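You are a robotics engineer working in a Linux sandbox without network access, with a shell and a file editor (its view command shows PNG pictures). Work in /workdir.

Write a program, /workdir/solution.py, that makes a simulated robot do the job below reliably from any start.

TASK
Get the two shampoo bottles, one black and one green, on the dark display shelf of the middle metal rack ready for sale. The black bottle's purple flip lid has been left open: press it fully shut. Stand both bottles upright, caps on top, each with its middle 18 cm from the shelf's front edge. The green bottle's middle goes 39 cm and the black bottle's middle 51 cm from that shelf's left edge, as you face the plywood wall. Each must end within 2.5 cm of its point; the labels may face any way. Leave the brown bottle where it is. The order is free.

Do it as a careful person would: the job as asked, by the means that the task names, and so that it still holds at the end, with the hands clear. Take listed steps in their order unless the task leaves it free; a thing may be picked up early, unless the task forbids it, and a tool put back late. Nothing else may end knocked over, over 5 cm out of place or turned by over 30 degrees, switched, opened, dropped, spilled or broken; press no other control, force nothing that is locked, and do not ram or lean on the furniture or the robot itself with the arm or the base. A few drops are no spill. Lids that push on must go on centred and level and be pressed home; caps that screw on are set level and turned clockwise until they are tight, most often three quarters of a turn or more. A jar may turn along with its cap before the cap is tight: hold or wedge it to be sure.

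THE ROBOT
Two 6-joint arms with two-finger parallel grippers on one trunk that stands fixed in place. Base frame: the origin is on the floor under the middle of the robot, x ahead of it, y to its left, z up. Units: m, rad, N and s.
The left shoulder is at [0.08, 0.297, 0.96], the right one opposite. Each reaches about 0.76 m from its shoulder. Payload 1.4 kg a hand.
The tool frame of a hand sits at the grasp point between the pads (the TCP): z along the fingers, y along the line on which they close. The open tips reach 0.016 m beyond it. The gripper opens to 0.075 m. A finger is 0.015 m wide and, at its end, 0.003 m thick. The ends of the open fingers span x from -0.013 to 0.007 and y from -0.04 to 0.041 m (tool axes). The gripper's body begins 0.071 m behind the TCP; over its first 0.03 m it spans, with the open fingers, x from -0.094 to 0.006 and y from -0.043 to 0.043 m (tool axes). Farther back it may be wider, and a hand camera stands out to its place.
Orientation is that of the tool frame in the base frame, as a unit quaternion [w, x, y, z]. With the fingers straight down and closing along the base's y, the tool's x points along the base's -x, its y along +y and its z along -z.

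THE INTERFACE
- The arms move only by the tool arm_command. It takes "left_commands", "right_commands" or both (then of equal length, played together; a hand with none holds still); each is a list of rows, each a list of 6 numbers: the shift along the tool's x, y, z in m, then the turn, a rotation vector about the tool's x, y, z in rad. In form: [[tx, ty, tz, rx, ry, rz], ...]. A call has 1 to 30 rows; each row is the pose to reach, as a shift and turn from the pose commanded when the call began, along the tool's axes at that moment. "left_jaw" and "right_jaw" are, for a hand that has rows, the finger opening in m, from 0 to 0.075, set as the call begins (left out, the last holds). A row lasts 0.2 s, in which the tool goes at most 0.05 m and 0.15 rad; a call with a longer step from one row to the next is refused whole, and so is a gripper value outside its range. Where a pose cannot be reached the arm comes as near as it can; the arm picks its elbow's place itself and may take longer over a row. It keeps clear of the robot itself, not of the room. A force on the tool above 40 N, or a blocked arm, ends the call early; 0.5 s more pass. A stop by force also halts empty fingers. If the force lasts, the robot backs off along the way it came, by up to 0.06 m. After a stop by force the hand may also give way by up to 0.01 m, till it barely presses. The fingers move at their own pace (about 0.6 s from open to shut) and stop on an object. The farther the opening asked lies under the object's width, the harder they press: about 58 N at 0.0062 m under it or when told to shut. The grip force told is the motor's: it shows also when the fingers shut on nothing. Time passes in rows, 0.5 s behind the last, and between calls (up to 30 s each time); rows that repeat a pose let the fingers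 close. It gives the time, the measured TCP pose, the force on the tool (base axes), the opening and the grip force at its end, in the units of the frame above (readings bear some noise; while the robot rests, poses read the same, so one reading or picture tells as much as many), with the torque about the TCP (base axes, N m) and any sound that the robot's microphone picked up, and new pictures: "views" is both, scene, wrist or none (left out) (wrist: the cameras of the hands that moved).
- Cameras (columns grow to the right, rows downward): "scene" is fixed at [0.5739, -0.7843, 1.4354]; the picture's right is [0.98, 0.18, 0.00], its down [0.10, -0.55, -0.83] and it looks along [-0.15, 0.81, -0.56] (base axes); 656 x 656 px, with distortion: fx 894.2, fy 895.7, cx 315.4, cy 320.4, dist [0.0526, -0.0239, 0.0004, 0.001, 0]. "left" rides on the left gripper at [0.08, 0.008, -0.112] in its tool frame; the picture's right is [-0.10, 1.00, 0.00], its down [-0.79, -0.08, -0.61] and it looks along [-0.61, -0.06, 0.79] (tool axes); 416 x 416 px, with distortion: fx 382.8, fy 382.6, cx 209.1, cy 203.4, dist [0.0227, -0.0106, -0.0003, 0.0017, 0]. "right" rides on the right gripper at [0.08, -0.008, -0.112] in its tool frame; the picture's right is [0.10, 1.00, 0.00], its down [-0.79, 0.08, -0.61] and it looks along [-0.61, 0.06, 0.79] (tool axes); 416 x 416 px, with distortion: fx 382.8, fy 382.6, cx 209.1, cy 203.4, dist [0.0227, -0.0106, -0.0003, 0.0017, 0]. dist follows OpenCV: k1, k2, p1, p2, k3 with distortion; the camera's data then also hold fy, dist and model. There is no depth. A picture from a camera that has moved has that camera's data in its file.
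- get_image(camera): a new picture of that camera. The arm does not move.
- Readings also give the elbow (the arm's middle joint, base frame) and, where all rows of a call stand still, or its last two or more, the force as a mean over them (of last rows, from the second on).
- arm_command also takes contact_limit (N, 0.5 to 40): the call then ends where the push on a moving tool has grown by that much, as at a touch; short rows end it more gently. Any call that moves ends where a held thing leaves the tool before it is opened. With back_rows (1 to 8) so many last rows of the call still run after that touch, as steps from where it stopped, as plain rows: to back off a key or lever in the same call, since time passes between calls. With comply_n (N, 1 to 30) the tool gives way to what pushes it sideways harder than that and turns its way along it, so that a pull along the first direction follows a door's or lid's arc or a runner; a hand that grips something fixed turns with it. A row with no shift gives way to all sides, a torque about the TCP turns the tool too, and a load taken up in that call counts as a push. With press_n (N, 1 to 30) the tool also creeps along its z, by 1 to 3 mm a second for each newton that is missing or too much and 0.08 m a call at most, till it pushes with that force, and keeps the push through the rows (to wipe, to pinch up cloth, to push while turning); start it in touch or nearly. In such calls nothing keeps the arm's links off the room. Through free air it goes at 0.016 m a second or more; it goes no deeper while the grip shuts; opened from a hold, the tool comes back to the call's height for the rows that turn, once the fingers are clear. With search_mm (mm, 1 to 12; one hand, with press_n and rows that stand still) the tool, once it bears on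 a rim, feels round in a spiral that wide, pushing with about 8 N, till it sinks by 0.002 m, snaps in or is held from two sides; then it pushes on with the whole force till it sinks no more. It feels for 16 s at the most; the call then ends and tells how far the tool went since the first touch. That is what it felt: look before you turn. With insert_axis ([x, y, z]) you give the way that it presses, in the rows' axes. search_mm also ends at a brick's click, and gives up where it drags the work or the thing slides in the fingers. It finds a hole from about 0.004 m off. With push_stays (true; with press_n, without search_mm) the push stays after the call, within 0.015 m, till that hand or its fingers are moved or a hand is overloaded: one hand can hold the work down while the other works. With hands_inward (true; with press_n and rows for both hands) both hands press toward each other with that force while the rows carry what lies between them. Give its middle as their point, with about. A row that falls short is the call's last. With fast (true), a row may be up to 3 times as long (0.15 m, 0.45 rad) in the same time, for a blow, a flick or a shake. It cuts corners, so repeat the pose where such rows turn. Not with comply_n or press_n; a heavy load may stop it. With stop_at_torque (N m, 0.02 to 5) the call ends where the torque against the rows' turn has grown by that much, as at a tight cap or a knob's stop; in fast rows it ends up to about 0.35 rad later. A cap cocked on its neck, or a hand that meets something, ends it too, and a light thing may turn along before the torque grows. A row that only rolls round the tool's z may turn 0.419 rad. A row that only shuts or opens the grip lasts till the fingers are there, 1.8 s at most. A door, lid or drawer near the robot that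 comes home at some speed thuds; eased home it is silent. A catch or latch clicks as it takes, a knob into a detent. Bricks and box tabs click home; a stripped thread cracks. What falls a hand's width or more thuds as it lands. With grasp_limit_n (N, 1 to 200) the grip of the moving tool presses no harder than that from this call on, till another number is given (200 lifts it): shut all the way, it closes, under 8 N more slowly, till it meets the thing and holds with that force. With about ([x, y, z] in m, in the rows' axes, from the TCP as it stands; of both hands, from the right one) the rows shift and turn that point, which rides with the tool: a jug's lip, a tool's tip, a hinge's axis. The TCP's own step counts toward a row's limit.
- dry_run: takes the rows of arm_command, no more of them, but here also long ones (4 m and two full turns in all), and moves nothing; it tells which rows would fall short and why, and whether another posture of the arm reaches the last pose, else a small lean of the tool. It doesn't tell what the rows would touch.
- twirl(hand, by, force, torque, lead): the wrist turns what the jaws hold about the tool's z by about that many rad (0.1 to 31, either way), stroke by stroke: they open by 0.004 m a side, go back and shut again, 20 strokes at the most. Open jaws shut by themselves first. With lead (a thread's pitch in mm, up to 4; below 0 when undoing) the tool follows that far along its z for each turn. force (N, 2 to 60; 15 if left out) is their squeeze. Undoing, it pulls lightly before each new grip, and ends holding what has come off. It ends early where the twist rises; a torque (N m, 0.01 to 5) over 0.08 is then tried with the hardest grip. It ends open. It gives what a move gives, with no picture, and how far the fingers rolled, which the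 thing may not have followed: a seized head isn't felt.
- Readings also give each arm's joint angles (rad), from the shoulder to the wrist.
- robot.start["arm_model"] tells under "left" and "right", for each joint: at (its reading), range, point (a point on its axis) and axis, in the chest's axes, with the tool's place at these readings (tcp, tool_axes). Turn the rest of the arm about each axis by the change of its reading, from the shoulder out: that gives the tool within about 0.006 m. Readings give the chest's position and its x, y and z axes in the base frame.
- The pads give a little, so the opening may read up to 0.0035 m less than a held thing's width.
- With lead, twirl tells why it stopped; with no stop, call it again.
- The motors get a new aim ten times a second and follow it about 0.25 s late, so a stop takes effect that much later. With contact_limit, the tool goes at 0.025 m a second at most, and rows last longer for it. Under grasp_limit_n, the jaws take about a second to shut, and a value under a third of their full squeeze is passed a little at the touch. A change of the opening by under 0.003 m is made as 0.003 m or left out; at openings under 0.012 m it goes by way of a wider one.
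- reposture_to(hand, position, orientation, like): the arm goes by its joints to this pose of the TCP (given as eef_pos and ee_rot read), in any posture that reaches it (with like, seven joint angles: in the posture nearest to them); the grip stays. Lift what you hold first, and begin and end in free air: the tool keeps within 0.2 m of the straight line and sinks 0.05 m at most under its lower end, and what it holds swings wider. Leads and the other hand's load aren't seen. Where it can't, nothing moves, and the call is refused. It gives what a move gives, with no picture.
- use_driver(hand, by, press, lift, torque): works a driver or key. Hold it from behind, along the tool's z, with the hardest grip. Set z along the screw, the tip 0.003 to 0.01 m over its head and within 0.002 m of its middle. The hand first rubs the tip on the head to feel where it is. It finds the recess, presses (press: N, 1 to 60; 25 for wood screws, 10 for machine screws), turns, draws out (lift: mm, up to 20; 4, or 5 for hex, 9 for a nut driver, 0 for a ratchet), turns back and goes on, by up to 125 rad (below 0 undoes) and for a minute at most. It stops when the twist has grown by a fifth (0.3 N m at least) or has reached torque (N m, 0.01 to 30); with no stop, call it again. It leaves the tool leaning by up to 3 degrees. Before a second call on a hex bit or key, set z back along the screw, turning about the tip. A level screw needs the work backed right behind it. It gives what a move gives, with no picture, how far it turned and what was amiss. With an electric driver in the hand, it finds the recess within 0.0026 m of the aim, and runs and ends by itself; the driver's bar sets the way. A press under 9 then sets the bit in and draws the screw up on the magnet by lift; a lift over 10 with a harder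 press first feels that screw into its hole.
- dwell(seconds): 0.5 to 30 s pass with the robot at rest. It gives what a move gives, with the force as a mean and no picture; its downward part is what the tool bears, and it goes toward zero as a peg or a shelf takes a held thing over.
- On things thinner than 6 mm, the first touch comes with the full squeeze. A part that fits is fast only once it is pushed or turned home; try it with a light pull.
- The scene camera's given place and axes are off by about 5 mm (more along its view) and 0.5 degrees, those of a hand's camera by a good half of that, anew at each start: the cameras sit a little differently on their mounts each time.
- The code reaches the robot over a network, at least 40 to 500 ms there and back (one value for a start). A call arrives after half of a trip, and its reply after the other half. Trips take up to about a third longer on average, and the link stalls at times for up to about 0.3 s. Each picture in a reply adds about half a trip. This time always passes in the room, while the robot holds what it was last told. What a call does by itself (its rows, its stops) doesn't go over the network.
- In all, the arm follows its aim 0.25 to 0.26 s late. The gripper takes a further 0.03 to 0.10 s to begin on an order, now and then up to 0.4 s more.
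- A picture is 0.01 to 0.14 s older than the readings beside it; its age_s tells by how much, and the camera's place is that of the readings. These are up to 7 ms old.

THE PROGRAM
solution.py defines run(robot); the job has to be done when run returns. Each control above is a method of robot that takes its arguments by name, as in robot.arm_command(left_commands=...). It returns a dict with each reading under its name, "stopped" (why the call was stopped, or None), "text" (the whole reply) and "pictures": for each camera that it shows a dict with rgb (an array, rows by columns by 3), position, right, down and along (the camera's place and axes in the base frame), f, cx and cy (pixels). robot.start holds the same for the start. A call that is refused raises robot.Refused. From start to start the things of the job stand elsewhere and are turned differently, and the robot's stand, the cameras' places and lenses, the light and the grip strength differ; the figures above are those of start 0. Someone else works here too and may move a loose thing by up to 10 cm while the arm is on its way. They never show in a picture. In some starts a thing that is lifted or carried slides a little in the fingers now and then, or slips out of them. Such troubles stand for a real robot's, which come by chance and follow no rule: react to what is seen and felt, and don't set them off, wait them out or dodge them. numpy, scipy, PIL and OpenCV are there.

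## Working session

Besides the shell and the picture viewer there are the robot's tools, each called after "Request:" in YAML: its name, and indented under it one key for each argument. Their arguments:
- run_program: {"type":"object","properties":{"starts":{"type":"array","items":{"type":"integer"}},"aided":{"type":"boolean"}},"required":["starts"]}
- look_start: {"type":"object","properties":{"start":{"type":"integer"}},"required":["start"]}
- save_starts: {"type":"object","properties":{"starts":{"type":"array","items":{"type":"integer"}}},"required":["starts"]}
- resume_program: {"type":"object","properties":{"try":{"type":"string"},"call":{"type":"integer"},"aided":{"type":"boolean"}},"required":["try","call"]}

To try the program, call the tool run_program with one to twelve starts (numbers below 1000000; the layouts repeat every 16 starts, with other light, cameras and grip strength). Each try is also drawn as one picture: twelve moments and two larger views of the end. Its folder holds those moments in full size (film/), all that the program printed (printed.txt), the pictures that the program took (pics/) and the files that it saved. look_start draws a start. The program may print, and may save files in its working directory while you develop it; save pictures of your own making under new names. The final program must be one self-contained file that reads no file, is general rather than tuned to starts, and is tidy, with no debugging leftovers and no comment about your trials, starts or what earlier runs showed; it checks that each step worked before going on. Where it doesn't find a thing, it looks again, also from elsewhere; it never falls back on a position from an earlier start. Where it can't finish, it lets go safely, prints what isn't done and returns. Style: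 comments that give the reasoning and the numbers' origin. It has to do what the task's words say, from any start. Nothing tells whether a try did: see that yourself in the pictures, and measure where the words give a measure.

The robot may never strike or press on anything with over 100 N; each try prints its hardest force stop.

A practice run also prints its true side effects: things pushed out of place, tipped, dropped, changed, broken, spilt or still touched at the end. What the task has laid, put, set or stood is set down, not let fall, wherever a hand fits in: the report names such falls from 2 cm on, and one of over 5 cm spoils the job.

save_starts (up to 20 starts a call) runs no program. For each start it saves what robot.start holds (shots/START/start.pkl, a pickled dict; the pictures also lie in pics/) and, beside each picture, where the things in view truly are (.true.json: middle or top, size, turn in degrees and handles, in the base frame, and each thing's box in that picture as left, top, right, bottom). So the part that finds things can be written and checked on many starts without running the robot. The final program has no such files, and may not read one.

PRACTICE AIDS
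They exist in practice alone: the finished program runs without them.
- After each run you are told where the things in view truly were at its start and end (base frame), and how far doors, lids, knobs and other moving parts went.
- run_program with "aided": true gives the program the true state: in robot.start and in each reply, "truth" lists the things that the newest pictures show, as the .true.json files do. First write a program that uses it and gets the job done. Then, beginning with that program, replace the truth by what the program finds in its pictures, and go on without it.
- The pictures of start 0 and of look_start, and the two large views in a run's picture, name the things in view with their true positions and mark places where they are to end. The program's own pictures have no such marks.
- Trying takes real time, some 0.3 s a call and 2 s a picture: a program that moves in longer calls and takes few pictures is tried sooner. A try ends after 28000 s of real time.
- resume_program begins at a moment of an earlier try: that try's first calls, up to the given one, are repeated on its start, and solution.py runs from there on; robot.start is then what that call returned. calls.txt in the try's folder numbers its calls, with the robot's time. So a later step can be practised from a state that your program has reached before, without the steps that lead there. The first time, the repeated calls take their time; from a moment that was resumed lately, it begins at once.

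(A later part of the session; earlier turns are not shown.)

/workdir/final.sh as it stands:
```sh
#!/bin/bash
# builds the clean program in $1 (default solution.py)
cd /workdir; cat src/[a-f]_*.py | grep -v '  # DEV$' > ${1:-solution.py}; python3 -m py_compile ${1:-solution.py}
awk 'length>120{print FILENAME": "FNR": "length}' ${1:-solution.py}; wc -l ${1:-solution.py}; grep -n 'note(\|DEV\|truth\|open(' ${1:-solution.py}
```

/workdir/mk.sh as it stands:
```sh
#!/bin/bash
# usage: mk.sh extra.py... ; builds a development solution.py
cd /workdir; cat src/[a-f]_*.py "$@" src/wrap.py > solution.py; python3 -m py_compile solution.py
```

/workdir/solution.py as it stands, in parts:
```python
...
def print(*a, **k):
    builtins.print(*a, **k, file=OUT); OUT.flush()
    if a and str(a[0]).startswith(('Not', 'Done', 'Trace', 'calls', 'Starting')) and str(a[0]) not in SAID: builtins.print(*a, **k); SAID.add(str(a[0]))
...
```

View /workdir/runs/018_start69/film.png

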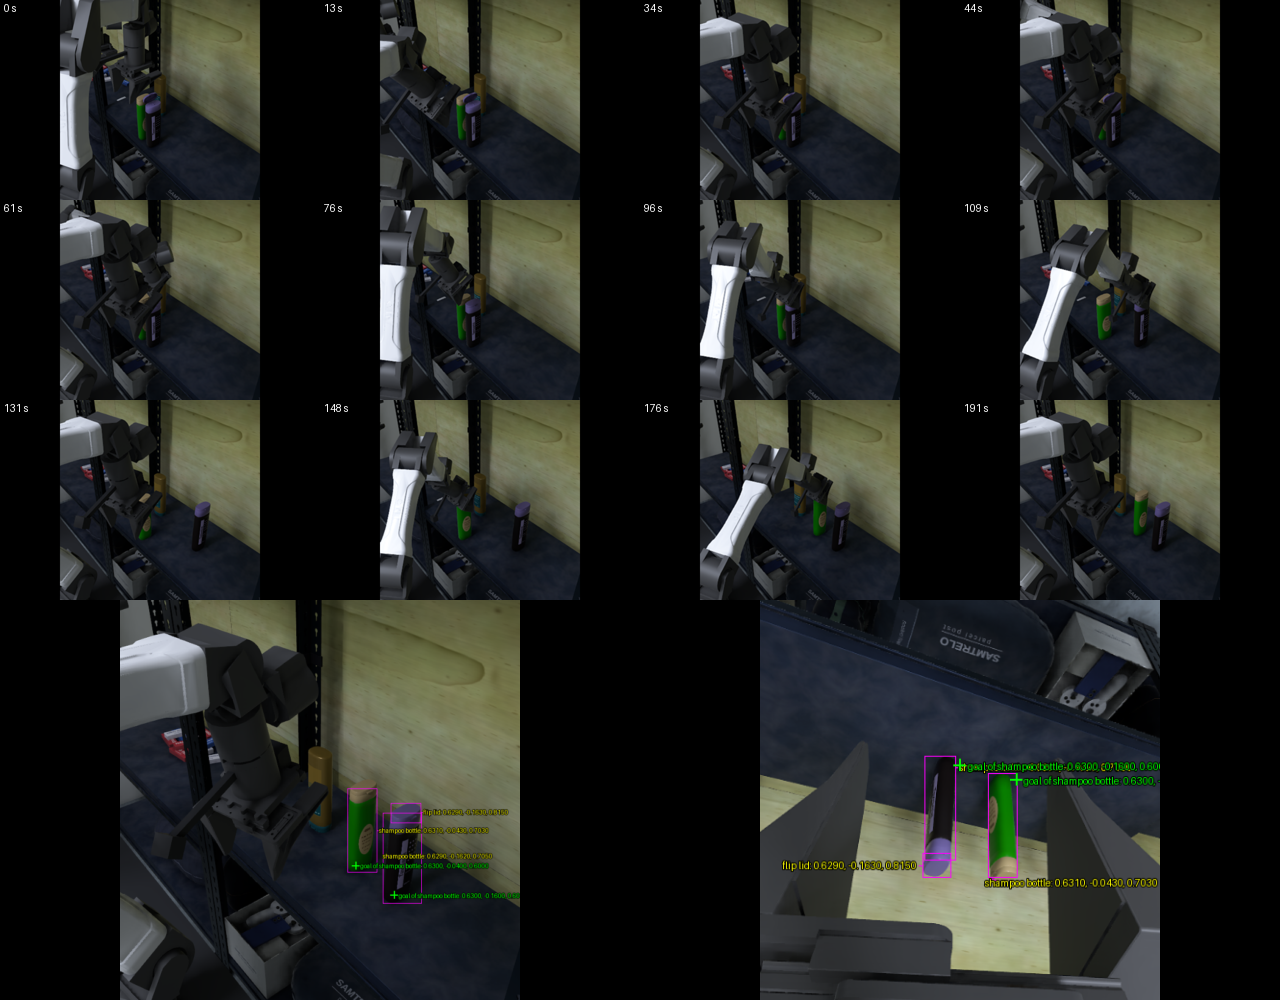

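```bash
cd /workdir; ./final.sh; md5sum solution.py; cp solution.py tmp/final_v1.py
```

```text
1394 solution.py
58a45a7755bcc4851da4e1fe2bc38bf4  solution.py
```

Request:
run_program:
  starts: [100,101,102,103,104,105,106,107,108,109,110,111]

```text
start 100: the program ran to its end; ended at 306 s after 129 calls; force stops 0; side effects: none; picture: runs/019_start100/film.png
truly, at the start (base frame, m): flip lid middle [0.492, -0.074, 0.83], turned to 80.0 degrees (shut 0.0, open 165.0); shampoo bottle middle [0.492, -0.093, 0.705], turned 0.0 degrees; middle rack display shelf top [0.578, -0.001, 0.6], turned -90.0 degrees; shampoo bottle middle [0.462, 0.082, 0.703], turned 0.0 degrees; flip lid middle [0.462, 0.082, 0.81], turned to -0.0 degrees (shut 0.0, open 165.0)
truly, at the end (base frame, m): flip lid middle [0.573, -0.071, 0.815], turned to -0.0 degrees (shut 0.0, open 165.0); shampoo bottle middle [0.573, -0.071, 0.705], turned 1.0 degrees; middle rack display shelf top [0.578, -0.001, 0.6], turned -90.0 degrees; shampoo bottle middle [0.579, 0.057, 0.703], turned 0.0 degrees
truly, parts that move: flip lid turns from 0 (shut) to 165 (open) degrees: 80 at the start, -0 to 80 on the way, -0 at the end; flip lid turns from 0 (shut) to 165 (open) degrees: -0 at the start, -0 to -0 on the way, -0 at the end; flip lid turns from 0 (shut) to 165 (open) degrees: 0 at the start, 0 to 0 on the way, 0 at the end; flip lid turns from 0 (shut) to 165 (open) degrees: 5.3 at the start, 5.3 to 5.3 on the way, 5.3 at the end; flip lid turns from 0 (shut) to 165 (open) degrees: -0 at the start, -0 to -0 on the way, -0 at the end; flip lid turns from 0 (shut) to 165 (open) degrees: 0 at the start, 0 to 0 on the way, 0 at the end; flip lid turns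 from 0 (shut) to 165 (open) degrees: 0 at the start, 0 to 0 on the way, 0 at the end; flip lid turns from 0 (shut) to 165 (open) degrees: 0 at the start, 0 to 0 on the way, 0 at the end
Done.

start 101: the program ran to its end; ended at 229 s after 101 calls; force stops 0; side effects: none; picture: runs/019_start101/film.png
truly, at the start (base frame, m): flip lid middle [0.495, -0.008, 0.83], turned to 80.0 degrees (shut 0.0, open 165.0); shampoo bottle middle [0.495, -0.027, 0.705], turned 0.0 degrees; middle rack display shelf top [0.628, -0.101, 0.6], turned -90.0 degrees; shampoo bottle middle [0.492, 0.032, 0.703], turned 0.0 degrees; flip lid middle [0.492, 0.032, 0.81], turned to -0.0 degrees (shut 0.0, open 165.0); conditioner bottle middle [0.653, 0.125, 0.706], turned -86.0 degrees
truly, at the end (base frame, m): flip lid middle [0.63, -0.16, 0.815], turned to -0.0 degrees (shut 0.0, open 165.0); shampoo bottle middle [0.63, -0.159, 0.705], turned 6.0 degrees; middle rack display shelf top [0.628, -0.101, 0.6], turned -90.0 degrees; shampoo bottle middle [0.633, -0.039, 0.703], turned -14.0 degrees
truly, parts that move: flip lid turns from 0 (shut) to 165 (open) degrees: 80 at the start, -0 to 80 on the way, -0 at the end; flip lid turns from 0 (shut) to 165 (open) degrees: -0 at the start, -0 to -0 on the way, -0 at the end; flip lid turns from 0 (shut) to 165 (open) degrees: 0 at the start, 0 to 0 on the way, 0 at the end; flip lid turns from 0 (shut) to 165 (open) degrees: 4 at the start, 4 to 4 on the way, 4 at the end; flip lid turns from 0 (shut) to 165 (open) degrees: -0 at the start, -0 to -0 on the way, -0 at the end; flip lid turns from 0 (shut) to 165 (open) degrees: -0 at the start, -0 to -0 on the way, -0 at the end; flip lid turns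 from 0 (shut) to 165 (open) degrees: -0 at the start, -0 to -0 on the way, -0 at the end; flip lid turns from 0 (shut) to 165 (open) degrees: -0 at the start, -0 to -0 on the way, -0 at the end
Starting the step again: the right arm was stopped: stopped in row 4 (right hand): the held thing left the tool; the commanded pose is now the measured one.
Done.

start 102: the program ran to its end; ended at 284 s after 122 calls; force stops 0; side effects: none; picture: runs/019_start102/film.png
truly, at the start (base frame, m): flip lid middle [0.446, 0.024, 0.83], turned to 80.0 degrees (shut 0.0, open 165.0); shampoo bottle middle [0.446, 0.005, 0.705], turned 0.0 degrees; middle rack display shelf top [0.578, -0.051, 0.6], turned -90.0 degrees; shampoo bottle middle [0.438, 0.201, 0.703], turned 0.0 degrees; flip lid middle [0.438, 0.201, 0.81], turned to -0.0 degrees (shut 0.0, open 165.0); conditioner bottle middle [0.603, 0.293, 0.706], turned -86.0 degrees
truly, at the end (base frame, m): flip lid middle [0.574, -0.114, 0.815], turned to -0.0 degrees (shut 0.0, open 165.0); shampoo bottle middle [0.574, -0.114, 0.705], turned 1.0 degrees; middle rack display shelf top [0.578, -0.051, 0.6], turned -90.0 degrees; shampoo bottle middle [0.579, 0.008, 0.703], turned 0.0 degrees
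truly, parts that move: flip lid turns from 0 (shut) to 165 (open) degrees: 80 at the start, -0 to 80 on the way, -0 at the end; flip lid turns from 0 (shut) to 165 (open) degrees: -0 at the start, -0 to -0 on the way, -0 at the end; flip lid turns from 0 (shut) to 165 (open) degrees: 0.4 at the start, 0.4 to 0.4 on the way, 0.4 at the end; flip lid turns from 0 (shut) to 165 (open) degrees: -0 at the start, -0 to -0 on the way, -0 at the end; flip lid turns from 0 (shut) to 165 (open) degrees: 0 at the start, 0 to 0 on the way, 0 at the end; flip lid turns from 0 (shut) to 165 (open) degrees: 0 at the start, 0 to 0 on the way, 0 at the end; flip lid turns from 0 (shut) to 165 (open) degrees: 0 at the start, 0 to 0 on the way, 0 at the end; flip lid turns from 0 (shut) to 165 (open) degrees: 0 at the start, 0 to 0 on the way, 0 at the end
Starting the step again: the black bottle has slipped in the fingers.
Done.

start 103: the program ran to its end; ended at 179 s after 77 calls; force stops 0; side effects: none; picture: runs/019_start103/film.png
truly, at the start (base frame, m): flip lid middle [0.45, -0.065, 0.83], turned to 80.0 degrees (shut 0.0, open 165.0); shampoo bottle middle [0.45, -0.084, 0.705], turned 0.0 degrees; middle rack display shelf top [0.578, -0.051, 0.6], turned -90.0 degrees; shampoo bottle middle [0.432, -0.002, 0.703], turned 0.0 degrees; flip lid middle [0.432, -0.002, 0.81], turned to -0.0 degrees (shut 0.0, open 165.0); conditioner bottle middle [0.603, 0.097, 0.706], turned -86.0 degrees
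truly, at the end (base frame, m): flip lid middle [0.575, -0.116, 0.815], turned to -0.0 degrees (shut 0.0, open 165.0); shampoo bottle middle [0.575, -0.116, 0.705], turned 1.0 degrees; middle rack display shelf top [0.578, -0.051, 0.6], turned -90.0 degrees; shampoo bottle middle [0.579, 0.008, 0.703], turned 1.0 degrees
truly, parts that move: flip lid turns from 0 (shut) to 165 (open) degrees: 80 at the start, -0 to 80 on the way, -0 at the end; flip lid turns from 0 (shut) to 165 (open) degrees: -0 at the start, -0 to -0 on the way, -0 at the end; flip lid turns from 0 (shut) to 165 (open) degrees: 0 at the start, 0 to 0 on the way, 0 at the end; flip lid turns from 0 (shut) to 165 (open) degrees: -0 at the start, -0 to -0 on the way, -0 at the end; flip lid turns from 0 (shut) to 165 (open) degrees: -0 at the start, -0 to -0 on the way, -0 at the end; flip lid turns from 0 (shut) to 165 (open) degrees: -0 at the start, -0 to -0 on the way, -0 at the end; flip lid turns from 0 (shut) to 165 (open) degrees: -0 at the start, -0 to -0 on the way, -0 at the end; flip lid turns from 0 (shut) to 165 (open) degrees: -0 at the start, -0 to -0 on the way, -0 at the end
Done.

start 104: the program ran to its end; ended at 223 s after 89 calls; force stops 0; side effects: none; picture: runs/019_start104/film.png
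truly, at the start (base frame, m): flip lid middle [0.442, 0.118, 0.83], turned to 80.0 degrees (shut 0.0, open 165.0); shampoo bottle middle [0.442, 0.099, 0.705], turned 0.0 degrees; middle rack display shelf top [0.578, -0.051, 0.6], turned -90.0 degrees; shampoo bottle middle [0.442, 0.243, 0.703], turned 0.0 degrees; flip lid middle [0.442, 0.243, 0.81], turned to -0.0 degrees (shut 0.0, open 165.0); conditioner bottle middle [0.603, 0.286, 0.706], turned -86.0 degrees
truly, at the end (base frame, m): flip lid middle [0.579, -0.114, 0.815], turned to -0.0 degrees (shut 0.0, open 165.0); shampoo bottle middle [0.579, -0.114, 0.705], turned 0.0 degrees; middle rack display shelf top [0.578, -0.051, 0.6], turned -90.0 degrees; shampoo bottle middle [0.583, 0.005, 0.703], turned 0.0 degrees
truly, parts that move: flip lid turns from 0 (shut) to 165 (open) degrees: 80 at the start, -0 to 80 on the way, -0 at the end; flip lid turns from 0 (shut) to 165 (open) degrees: -0 at the start, -0 to -0 on the way, -0 at the end; flip lid turns from 0 (shut) to 165 (open) degrees: 0 at the start, 0 to 0 on the way, 0 at the end; flip lid turns from 0 (shut) to 165 (open) degrees: 0 at the start, 0 to 0 on the way, 0 at the end; flip lid turns from 0 (shut) to 165 (open) degrees: 0 at the start, 0 to 0 on the way, 0 at the end; flip lid turns from 0 (shut) to 165 (open) degrees: 0 at the start, 0 to 0 on the way, 0 at the end; flip lid turns from 0 (shut) to 165 (open) degrees: 0 at the start, 0 to 0 on the way, 0 at the end; flip lid turns from 0 (shut) to 165 (open) degrees: 0 at the start, 0 to 0 on the way, 0 at the end
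Done.

start 105: the program ran to its end; ended at 165 s after 70 calls; force stops 0; side effects: none; picture: runs/019_start105/film.png
truly, at the start (base frame, m): flip lid middle [0.541, -0.129, 0.83], turned to 80.0 degrees (shut 0.0, open 165.0); shampoo bottle middle [0.541, -0.148, 0.705], turned 0.0 degrees; middle rack display shelf top [0.628, -0.001, 0.6], turned -90.0 degrees; shampoo bottle middle [0.546, 0.116, 0.703], turned 0.0 degrees; flip lid middle [0.546, 0.116, 0.81], turned to -0.0 degrees (shut 0.0, open 165.0)
truly, at the end (base frame, m): flip lid middle [0.624, -0.067, 0.815], turned to -0.0 degrees (shut 0.0, open 165.0); shampoo bottle middle [0.624, -0.067, 0.705], turned 0.0 degrees; middle rack display shelf top [0.628, -0.001, 0.6], turned -90.0 degrees; shampoo bottle middle [0.624, 0.055, 0.703], turned 0.0 degrees
truly, parts that move: flip lid turns from 0 (shut) to 165 (open) degrees: 80 at the start, 0 to 80 on the way, 0 at the end; flip lid turns from 0 (shut) to 165 (open) degrees: -0 at the start, -0 to -0 on the way, -0 at the end; flip lid turns from 0 (shut) to 165 (open) degrees: 0 at the start, 0 to 0 on the way, 0 at the end; flip lid turns from 0 (shut) to 165 (open) degrees: 0 at the start, 0 to 0 on the way, 0 at the end; flip lid turns from 0 (shut) to 165 (open) degrees: 0 at the start, 0 to 0 on the way, 0 at the end; flip lid turns from 0 (shut) to 165 (open) degrees: 0 at the start, 0 to 0 on the way, 0 at the end; flip lid turns from 0 (shut) to 165 (open) degrees: 0 at the start, 0 to 0 on the way, 0 at the end; flip lid turns from 0 (shut) to 165 (open) degrees: 0 at the start, 0 to 0 on the way, 0 at the end
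Done.

start 106: the program ran to its end; ended at 176 s after 75 calls; force stops 0; side effects: none; picture: runs/019_start106/film.png
truly, at the start (base frame, m): flip lid middle [0.404, -0.237, 0.83], turned to 80.0 degrees (shut 0.0, open 165.0); shampoo bottle middle [0.404, -0.256, 0.705], turned 0.0 degrees; middle rack display shelf top [0.528, -0.101, 0.6], turned -90.0 degrees; shampoo bottle middle [0.378, -0.036, 0.703], turned 0.0 degrees; flip lid middle [0.378, -0.036, 0.81], turned to -0.0 degrees (shut 0.0, open 165.0); conditioner bottle middle [0.553, 0.072, 0.706], turned -86.0 degrees
truly, at the end (base frame, m): flip lid middle [0.527, -0.167, 0.815], turned to -0.0 degrees (shut 0.0, open 165.0); shampoo bottle middle [0.527, -0.167, 0.705], turned 1.0 degrees; middle rack display shelf top [0.528, -0.101, 0.6], turned -90.0 degrees; shampoo bottle middle [0.528, -0.049, 0.703], turned 0.0 degrees; flip lid middle [0.528, -0.049, 0.81], turned to -0.0 degrees (shut 0.0, open 165.0)
truly, parts that move: flip lid turns from 0 (shut) to 165 (open) degrees: 80 at the start, 0 to 80 on the way, 0 at the end; flip lid turns from 0 (shut) to 165 (open) degrees: -0 at the start, -0 to -0 on the way, -0 at the end; flip lid turns from 0 (shut) to 165 (open) degrees: 0 at the start, 0 to 0 on the way, 0 at the end; flip lid turns from 0 (shut) to 165 (open) degrees: -0 at the start, -0 to -0 on the way, -0 at the end; flip lid turns from 0 (shut) to 165 (open) degrees: -0 at the start, -0 to -0 on the way, -0 at the end; flip lid turns from 0 (shut) to 165 (open) degrees: -0 at the start, -0 to -0 on the way, -0 at the end; flip lid turns from 0 (shut) to 165 (open) degrees: -0 at the start, -0 to -0 on the way, -0 at the end; flip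 lid turns from 0 (shut) to 165 (open) degrees: -0 at the start, -0 to -0 on the way, -0 at the end
Done.

start 107: the program ran to its end; ended at 233 s after 83 calls; force stops 0; side effects: none; picture: runs/019_start107/film.png
truly, at the start (base frame, m): flip lid middle [0.527, 0.037, 0.83], turned to 80.0 degrees (shut 0.0, open 165.0); shampoo bottle middle [0.527, 0.018, 0.705], turned 0.0 degrees; middle rack display shelf top [0.578, -0.051, 0.6], turned -90.0 degrees; shampoo bottle middle [0.53, 0.158, 0.703], turned 0.0 degrees; flip lid middle [0.53, 0.158, 0.81], turned to -0.0 degrees (shut 0.0, open 165.0)
truly, at the end (base frame, m): flip lid middle [0.588, -0.111, 0.815], turned to -0.0 degrees (shut 0.0, open 165.0); shampoo bottle middle [0.588, -0.11, 0.705], turned 0.0 degrees; middle rack display shelf top [0.578, -0.051, 0.6], turned -90.0 degrees; shampoo bottle middle [0.575, 0.011, 0.703], turned 0.0 degrees
truly, parts that move: flip lid turns from 0 (shut) to 165 (open) degrees: 80 at the start, -0 to 80 on the way, -0 at the end; flip lid turns from 0 (shut) to 165 (open) degrees: -0 at the start, -0 to -0 on the way, -0 at the end; flip lid turns from 0 (shut) to 165 (open) degrees: 0 at the start, 0 to 0 on the way, 0 at the end; flip lid turns from 0 (shut) to 165 (open) degrees: 5.3 at the start, 5.3 to 5.3 on the way, 5.3 at the end; flip lid turns from 0 (shut) to 165 (open) degrees: 3.9 at the start, 3.9 to 3.9 on the way, 3.9 at the end; flip lid turns from 0 (shut) to 165 (open) degrees: -0 at the start, -0 to -0 on the way, -0 at the end; flip lid turns from 0 (shut) to 165 (open) degrees: -0 at the start, -0 to -0 on the way, -0 at the end; flip lid turns from 0 (shut) to 165 (open) degrees: -0 at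 the start, -0 to -0 on the way, -0 at the end
Done.

start 108: the program ran to its end; ended at 210 s after 90 calls; force stops 0; side effects: none; picture: runs/019_start108/film.png
truly, at the start (base frame, m): flip lid middle [0.446, 0.065, 0.83], turned to 80.0 degrees (shut 0.0, open 165.0); shampoo bottle middle [0.446, 0.046, 0.705], turned 0.0 degrees; middle rack display shelf top [0.578, -0.101, 0.6], turned -90.0 degrees; shampoo bottle middle [0.449, 0.192, 0.703], turned 0.0 degrees; flip lid middle [0.449, 0.192, 0.81], turned to -0.0 degrees (shut 0.0, open 165.0); conditioner bottle middle [0.603, 0.265, 0.706], turned -86.0 degrees; flip lid middle [0.603, 0.265, 0.605], turned to 0.0 degrees (shut 0.0, open 165.0)
truly, at the end (base frame, m): flip lid middle [0.577, -0.16, 0.815], turned to -0.0 degrees (shut 0.0, open 165.0); shampoo bottle middle [0.577, -0.161, 0.705], turned 0.0 degrees; middle rack display shelf top [0.578, -0.101, 0.6], turned -90.0 degrees; shampoo bottle middle [0.58, -0.042, 0.703], turned 0.0 degrees
truly, parts that move: flip lid turns from 0 (shut) to 165 (open) degrees: 80 at the start, 0 to 80 on the way, -0 at the end; flip lid turns from 0 (shut) to 165 (open) degrees: -0 at the start, -0 to -0 on the way, -0 at the end; flip lid turns from 0 (shut) to 165 (open) degrees: 0 at the start, 0 to 0 on the way, 0 at the end; flip lid turns from 0 (shut) to 165 (open) degrees: 0 at the start, 0 to 0 on the way, 0 at the end; flip lid turns from 0 (shut) to 165 (open) degrees: 0 at the start, 0 to 0 on the way, 0 at the end; flip lid turns from 0 (shut) to 165 (open) degrees: 0 at the start, 0 to 0 on the way, 0 at the end; flip lid turns from 0 (shut) to 165 (open) degrees: 0 at the start, 0 to 0 on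 the way, 0 at the end; flip lid turns from 0 (shut) to 165 (open) degrees: 0 at the start, 0 to 0 on the way, 0 at the end
Done.

start 109: the program ran to its end; ended at 185 s after 86 calls; force stops 0; side effects: none; picture: runs/019_start109/film.png
truly, at the start (base frame, m): flip lid middle [0.442, -0.1, 0.83], turned to 80.0 degrees (shut 0.0, open 165.0); shampoo bottle middle [0.442, -0.119, 0.705], turned 0.0 degrees; middle rack display shelf top [0.578, -0.101, 0.6], turned -90.0 degrees; shampoo bottle middle [0.434, 0.125, 0.703], turned 0.0 degrees; flip lid middle [0.434, 0.125, 0.81], turned to -0.0 degrees (shut 0.0, open 165.0); conditioner bottle middle [0.603, 0.239, 0.706], turned -86.0 degrees
truly, at the end (base frame, m): flip lid middle [0.574, -0.161, 0.815], turned to -0.0 degrees (shut 0.0, open 165.0); shampoo bottle middle [0.574, -0.161, 0.705], turned 0.0 degrees; middle rack display shelf top [0.578, -0.101, 0.6], turned -90.0 degrees; shampoo bottle middle [0.585, -0.042, 0.703], turned 0.0 degrees
truly, parts that move: flip lid turns from 0 (shut) to 165 (open) degrees: 80 at the start, -0 to 80 on the way, -0 at the end; flip lid turns from 0 (shut) to 165 (open) degrees: -0 at the start, -0 to -0 on the way, -0 at the end; flip lid turns from 0 (shut) to 165 (open) degrees: 0 at the start, 0 to 0 on the way, 0 at the end; flip lid turns from 0 (shut) to 165 (open) degrees: 0 at the start, 0 to 0 on the way, 0 at the end; flip lid turns from 0 (shut) to 165 (open) degrees: 0 at the start, 0 to 0 on the way, 0 at the end; flip lid turns from 0 (shut) to 165 (open) degrees: 0 at the start, 0 to 0 on the way, 0 at the end; flip lid turns from 0 (shut) to 165 (open) degrees: 0 at the start, 0 to 0 on the way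, 0 at the end; flip lid turns from 0 (shut) to 165 (open) degrees: 0 at the start, 0 to 0 on the way, 0 at the end
Done.

start 110: the program ran to its end; ended at 194 s after 83 calls; force stops 0; side effects: none; picture: runs/019_start110/film.png
truly, at the start (base frame, m): flip lid middle [0.498, -0.008, 0.83], turned to 80.0 degrees (shut 0.0, open 165.0); shampoo bottle middle [0.498, -0.027, 0.705], turned 0.0 degrees; middle rack display shelf top [0.578, -0.051, 0.6], turned -90.0 degrees; shampoo bottle middle [0.47, 0.231, 0.703], turned 0.0 degrees; flip lid middle [0.47, 0.231, 0.81], turned to -0.0 degrees (shut 0.0, open 165.0); conditioner bottle middle [0.603, 0.281, 0.706], turned -86.0 degrees
truly, at the end (base frame, m): flip lid middle [0.581, -0.107, 0.815], turned to -0.0 degrees (shut 0.0, open 165.0); shampoo bottle middle [0.581, -0.107, 0.705], turned 0.0 degrees; middle rack display shelf top [0.578, -0.051, 0.6], turned -90.0 degrees; shampoo bottle middle [0.581, 0.012, 0.703], turned 1.0 degrees
truly, parts that move: flip lid turns from 0 (shut) to 165 (open) degrees: 80 at the start, -0 to 80 on the way, -0 at the end; flip lid turns from 0 (shut) to 165 (open) degrees: -0 at the start, -0 to -0 on the way, -0 at the end; flip lid turns from 0 (shut) to 165 (open) degrees: 0 at the start, 0 to 0 on the way, 0 at the end; flip lid turns from 0 (shut) to 165 (open) degrees: 5.4 at the start, 5.4 to 5.4 on the way, 5.4 at the end; flip lid turns from 0 (shut) to 165 (open) degrees: 0 at the start, 0 to 0 on the way, 0 at the end; flip lid turns from 0 (shut) to 165 (open) degrees: 0 at the start, 0 to 0 on the way, 0 at the end; flip lid turns from 0 (shut) to 165 (open) degrees: 0 at the start, 0 to 0 on the way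, 0 at the end; flip lid turns from 0 (shut) to 165 (open) degrees: 0 at the start, 0 to 0 on the way, 0 at the end
Done.

start 111: the program ran to its end; ended at 205 s after 81 calls; force stops 0; side effects: none; picture: runs/019_start111/film.png
truly, at the start (base frame, m): flip lid middle [0.467, -0.079, 0.83], turned to 80.0 degrees (shut 0.0, open 165.0); shampoo bottle middle [0.467, -0.098, 0.705], turned 0.0 degrees; middle rack display shelf top [0.578, -0.101, 0.6], turned -90.0 degrees; shampoo bottle middle [0.445, 0.095, 0.703], turned 0.0 degrees; flip lid middle [0.445, 0.095, 0.81], turned to -0.0 degrees (shut 0.0, open 165.0); conditioner bottle middle [0.603, 0.13, 0.706], turned -86.0 degrees
truly, at the end (base frame, m): flip lid middle [0.573, -0.164, 0.815], turned to -0.0 degrees (shut 0.0, open 165.0); shampoo bottle middle [0.573, -0.163, 0.705], turned 1.0 degrees; middle rack display shelf top [0.578, -0.101, 0.6], turned -90.0 degrees; shampoo bottle middle [0.584, -0.04, 0.703], turned 0.0 degrees
truly, parts that move: flip lid turns from 0 (shut) to 165 (open) degrees: 80 at the start, -0 to 80 on the way, -0 at the end; flip lid turns from 0 (shut) to 165 (open) degrees: -0 at the start, -0 to -0 on the way, -0 at the end; flip lid turns from 0 (shut) to 165 (open) degrees: 0 at the start, 0 to 0 on the way, 0 at the end; flip lid turns from 0 (shut) to 165 (open) degrees: 0 at the start, 0 to 0 on the way, 0 at the end; flip lid turns from 0 (shut) to 165 (open) degrees: 0 at the start, 0 to 0 on the way, 0 at the end; flip lid turns from 0 (shut) to 165 (open) degrees: 0 at the start, 0 to 0 on the way, 0 at the end; flip lid turns from 0 (shut) to 165 (open) degrees: 0 at the start, 0 to 0 on the way, 0 at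 the end; flip lid turns from 0 (shut) to 165 (open) degrees: 0 at the start, 0 to 0 on the way, 0 at the end
Done.
```

```bash
cd /workdir; md5sum solution.py; ls runs/019_start101 runs/019_start101/film; python3 - <<'EOF'
import numpy as np
# start: shelf top, black end, green end (from the run's report)
R={100:((.578,-.001),(.573,-.071),(.579,.057)),101:((.628,-.101),(.63,-.159),(.633,-.039)),102:((.578,-.051),(.574,-.114),(.579,.008)),
103:((.578,-.051),(.575,-.116),(.579,.008)),104:((.578,-.051),(.579,-.114),(.583,.005)),105:((.628,-.001),(.624,-.067),(.624,.055)),
106:((.528,-.101),(.527,-.167),(.528,-.049)),107:((.578,-.051),(.588,-.11),(.575,.011)),108:((.578,-.101),(.577,-.161),(.58,-.042)),
109:((.578,-.101),(.574,-.161),(.585,-.042)),110:((.578,-.051),(.581,-.107),(.581,.012)),111:((.578,-.101),(.573,-.163),(.584,-.04))}
for s,(t,b,g) in R.items():
    o=np.array(t)+(.002,.001); print(s,'black %.0f mm green %.0f mm'%(1000*np.linalg.norm(b-o+(0,.06)),1000*np.linalg.norm(g-o-(0,.06))))
EOF
head -c 1500 runs/019_start101/calls.txt
```

```text
58a45a7755bcc4851da4e1fe2bc38bf4  solution.py
runs/019_start101:
calls.txt
film
film.png
pics
printed.txt
solution.py

runs/019_start101/film:
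00_0s.png
01_20s.png
02_33s.png
03_53s.png
04_76s.png
05_87s.png
06_106s.png
07_121s.png
08_144s.png
09_173s.png
10_195s.png
11_229s.png
100 black 13 mm green 3 mm
101 black 1 mm green 3 mm
102 black 7 mm green 2 mm
103 black 8 mm green 2 mm
104 black 4 mm green 6 mm
105 black 9 mm green 8 mm
106 black 8 mm green 9 mm
107 black 8 mm green 5 mm
108 black 3 mm green 2 mm
109 black 6 mm green 5 mm
110 black 3 mm green 2 mm
111 black 8 mm green 4 mm
1 1.4 s arm_command
2 2.6 s arm_command
3 5.2 s arm_command
4 9.2 s arm_command
5 13.0 s arm_command
6 15.4 s arm_command
7 17.8 s arm_command
8 20.2 s arm_command
9 23.2 s arm_command
10 26.9 s arm_command
11 30.0 s arm_command
12 33.2 s arm_command
13 37.4 s arm_command
14 38.6 s arm_command
15 40.5 s arm_command
16 42.5 s arm_command
17 46.1 s arm_command
18 49.4 s arm_command
19 51.0 s arm_command
20 53.2 s arm_command
21 54.8 s arm_command
22 57.2 s arm_command
23 62.4 s arm_command
24 64.1 s arm_command
25 70.5 s arm_command
26 71.7 s arm_command
27 73.8 s arm_command
28 75.2 s arm_command
29 76.2 s arm_command
30 77.0 s arm_command
31 77.8 s arm_command
32 78.7 s arm_command
33 81.1 s arm_command
34 82.1 s arm_command
35 84.5 s arm_command
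36 86.1 s arm_command
37 87.3 s arm_command
38 88.9 s arm_command
39 92.7 s arm_command
40 95.7 s arm_command
41 96.6 s arm_command
42 98.2 s arm_command
43 101.2 s arm_command
44 105.6 s arm_command
45 107.4 s arm_command
46 113.6 s arm_command
47 114.8 s arm_command
48 116.9 s arm_command
49 118.3 s arm_command
50 121.0 s arm_command
51 123.6 s arm_command
52 125.4 s arm_command
53 126.6 s arm_command
54 128.2 s arm_command
55 132.0 s arm_command
56 134.0 s arm_command
57 135.9 s arm_command
58 137.9 s arm_command
59 139.9 s arm_command
60 141.9 s arm_command
61 143.9 s arm_command
62 145.9 s arm_command
63 147.8 s arm_command
64 149.8 s arm_command
65 151.8 s arm_command
66 153.8 s arm_command
67 156.2 s arm_command
68 157.2 s arm
```

View /workdir/runs/019_start101/film.png

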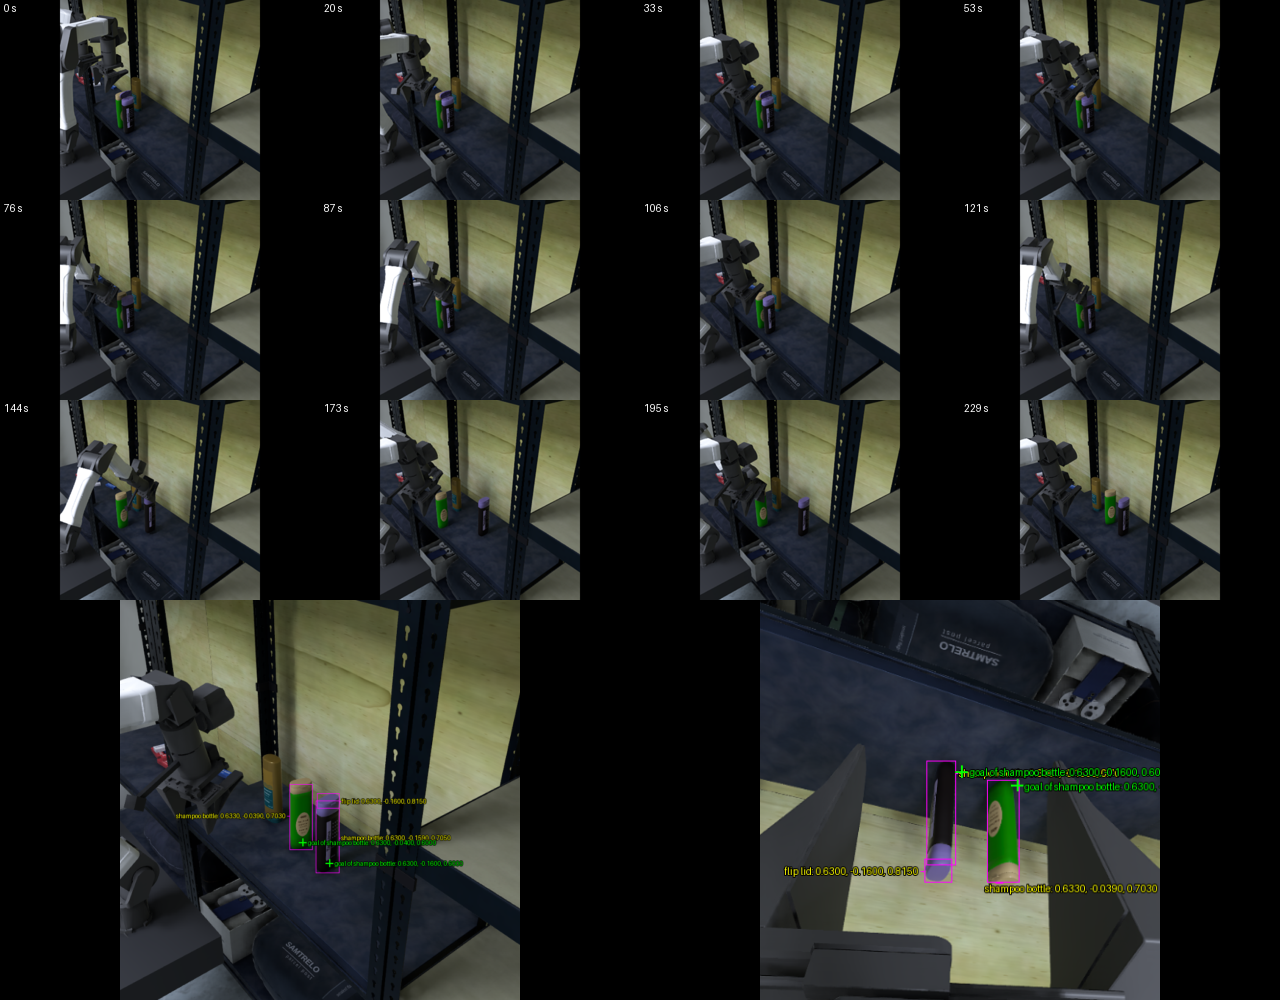

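View /workdir/runs/019_start100/film.png

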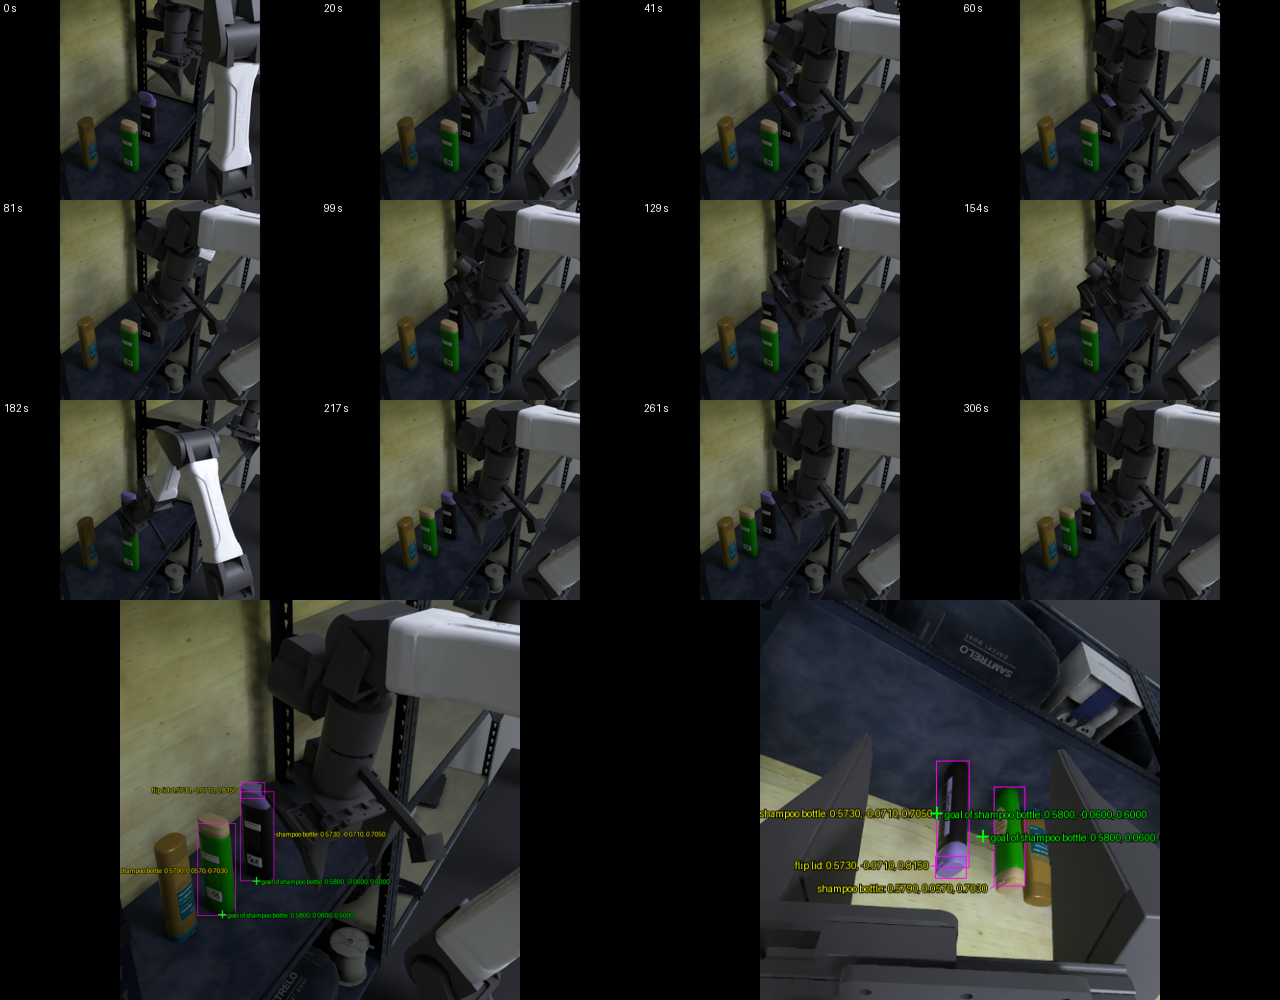

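```bash
cd /workdir; ./mk.sh; echo built
```

```text
built
```

Request:
run_program:
  starts: [100]
  aided: true

```text
start 100: the program ran to its end; ended at 667 s after 281 calls; force stops 0; side effects: none; picture: runs/020_start100/film.png
truly, at the start (base frame, m): flip lid middle [0.492, -0.074, 0.83], turned to 80.0 degrees (shut 0.0, open 165.0); shampoo bottle middle [0.492, -0.093, 0.705], turned 0.0 degrees; middle rack display shelf top [0.578, -0.001, 0.6], turned -90.0 degrees; shampoo bottle middle [0.462, 0.082, 0.703], turned 0.0 degrees; flip lid middle [0.462, 0.082, 0.81], turned to -0.0 degrees (shut 0.0, open 165.0)
truly, at the end (base frame, m): flip lid middle [0.573, -0.069, 0.815], turned to -0.0 degrees (shut 0.0, open 165.0); shampoo bottle middle [0.573, -0.069, 0.705], turned 2.0 degrees; middle rack display shelf top [0.578, -0.001, 0.6], turned -90.0 degrees; shampoo bottle middle [0.583, 0.054, 0.703], turned 1.0 degrees
truly, parts that move: flip lid turns from 0 (shut) to 165 (open) degrees: 80 at the start, -0 to 80 on the way, -0 at the end; flip lid turns from 0 (shut) to 165 (open) degrees: -0 at the start, -0 to -0 on the way, -0 at the end; flip lid turns from 0 (shut) to 165 (open) degrees: 0 at the start, 0 to 0 on the way, 0 at the end; flip lid turns from 0 (shut) to 165 (open) degrees: 0 at the start, 0 to 0 on the way, 0 at the end; flip lid turns from 0 (shut) to 165 (open) degrees: 0 at the start, 0 to 0 on the way, 0 at the end; flip lid turns from 0 (shut) to 165 (open) degrees: 0 at the start, 0 to 0 on the way, 0 at the end; flip lid turns from 0 (shut) to 165 (open) degrees: 0 at the start, 0 to 0 on the way, 0 at the end; flip lid turns from 0 (shut) to 165 (open) degrees: 0 at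 the start, 0 to 0 on the way, 0 at the end
Starting the step again: the black bottle has slipped in the fingers.
Starting the step again: the green bottle has slipped in the fingers.
Done.
calls 281 pictures 175 real 1069
```

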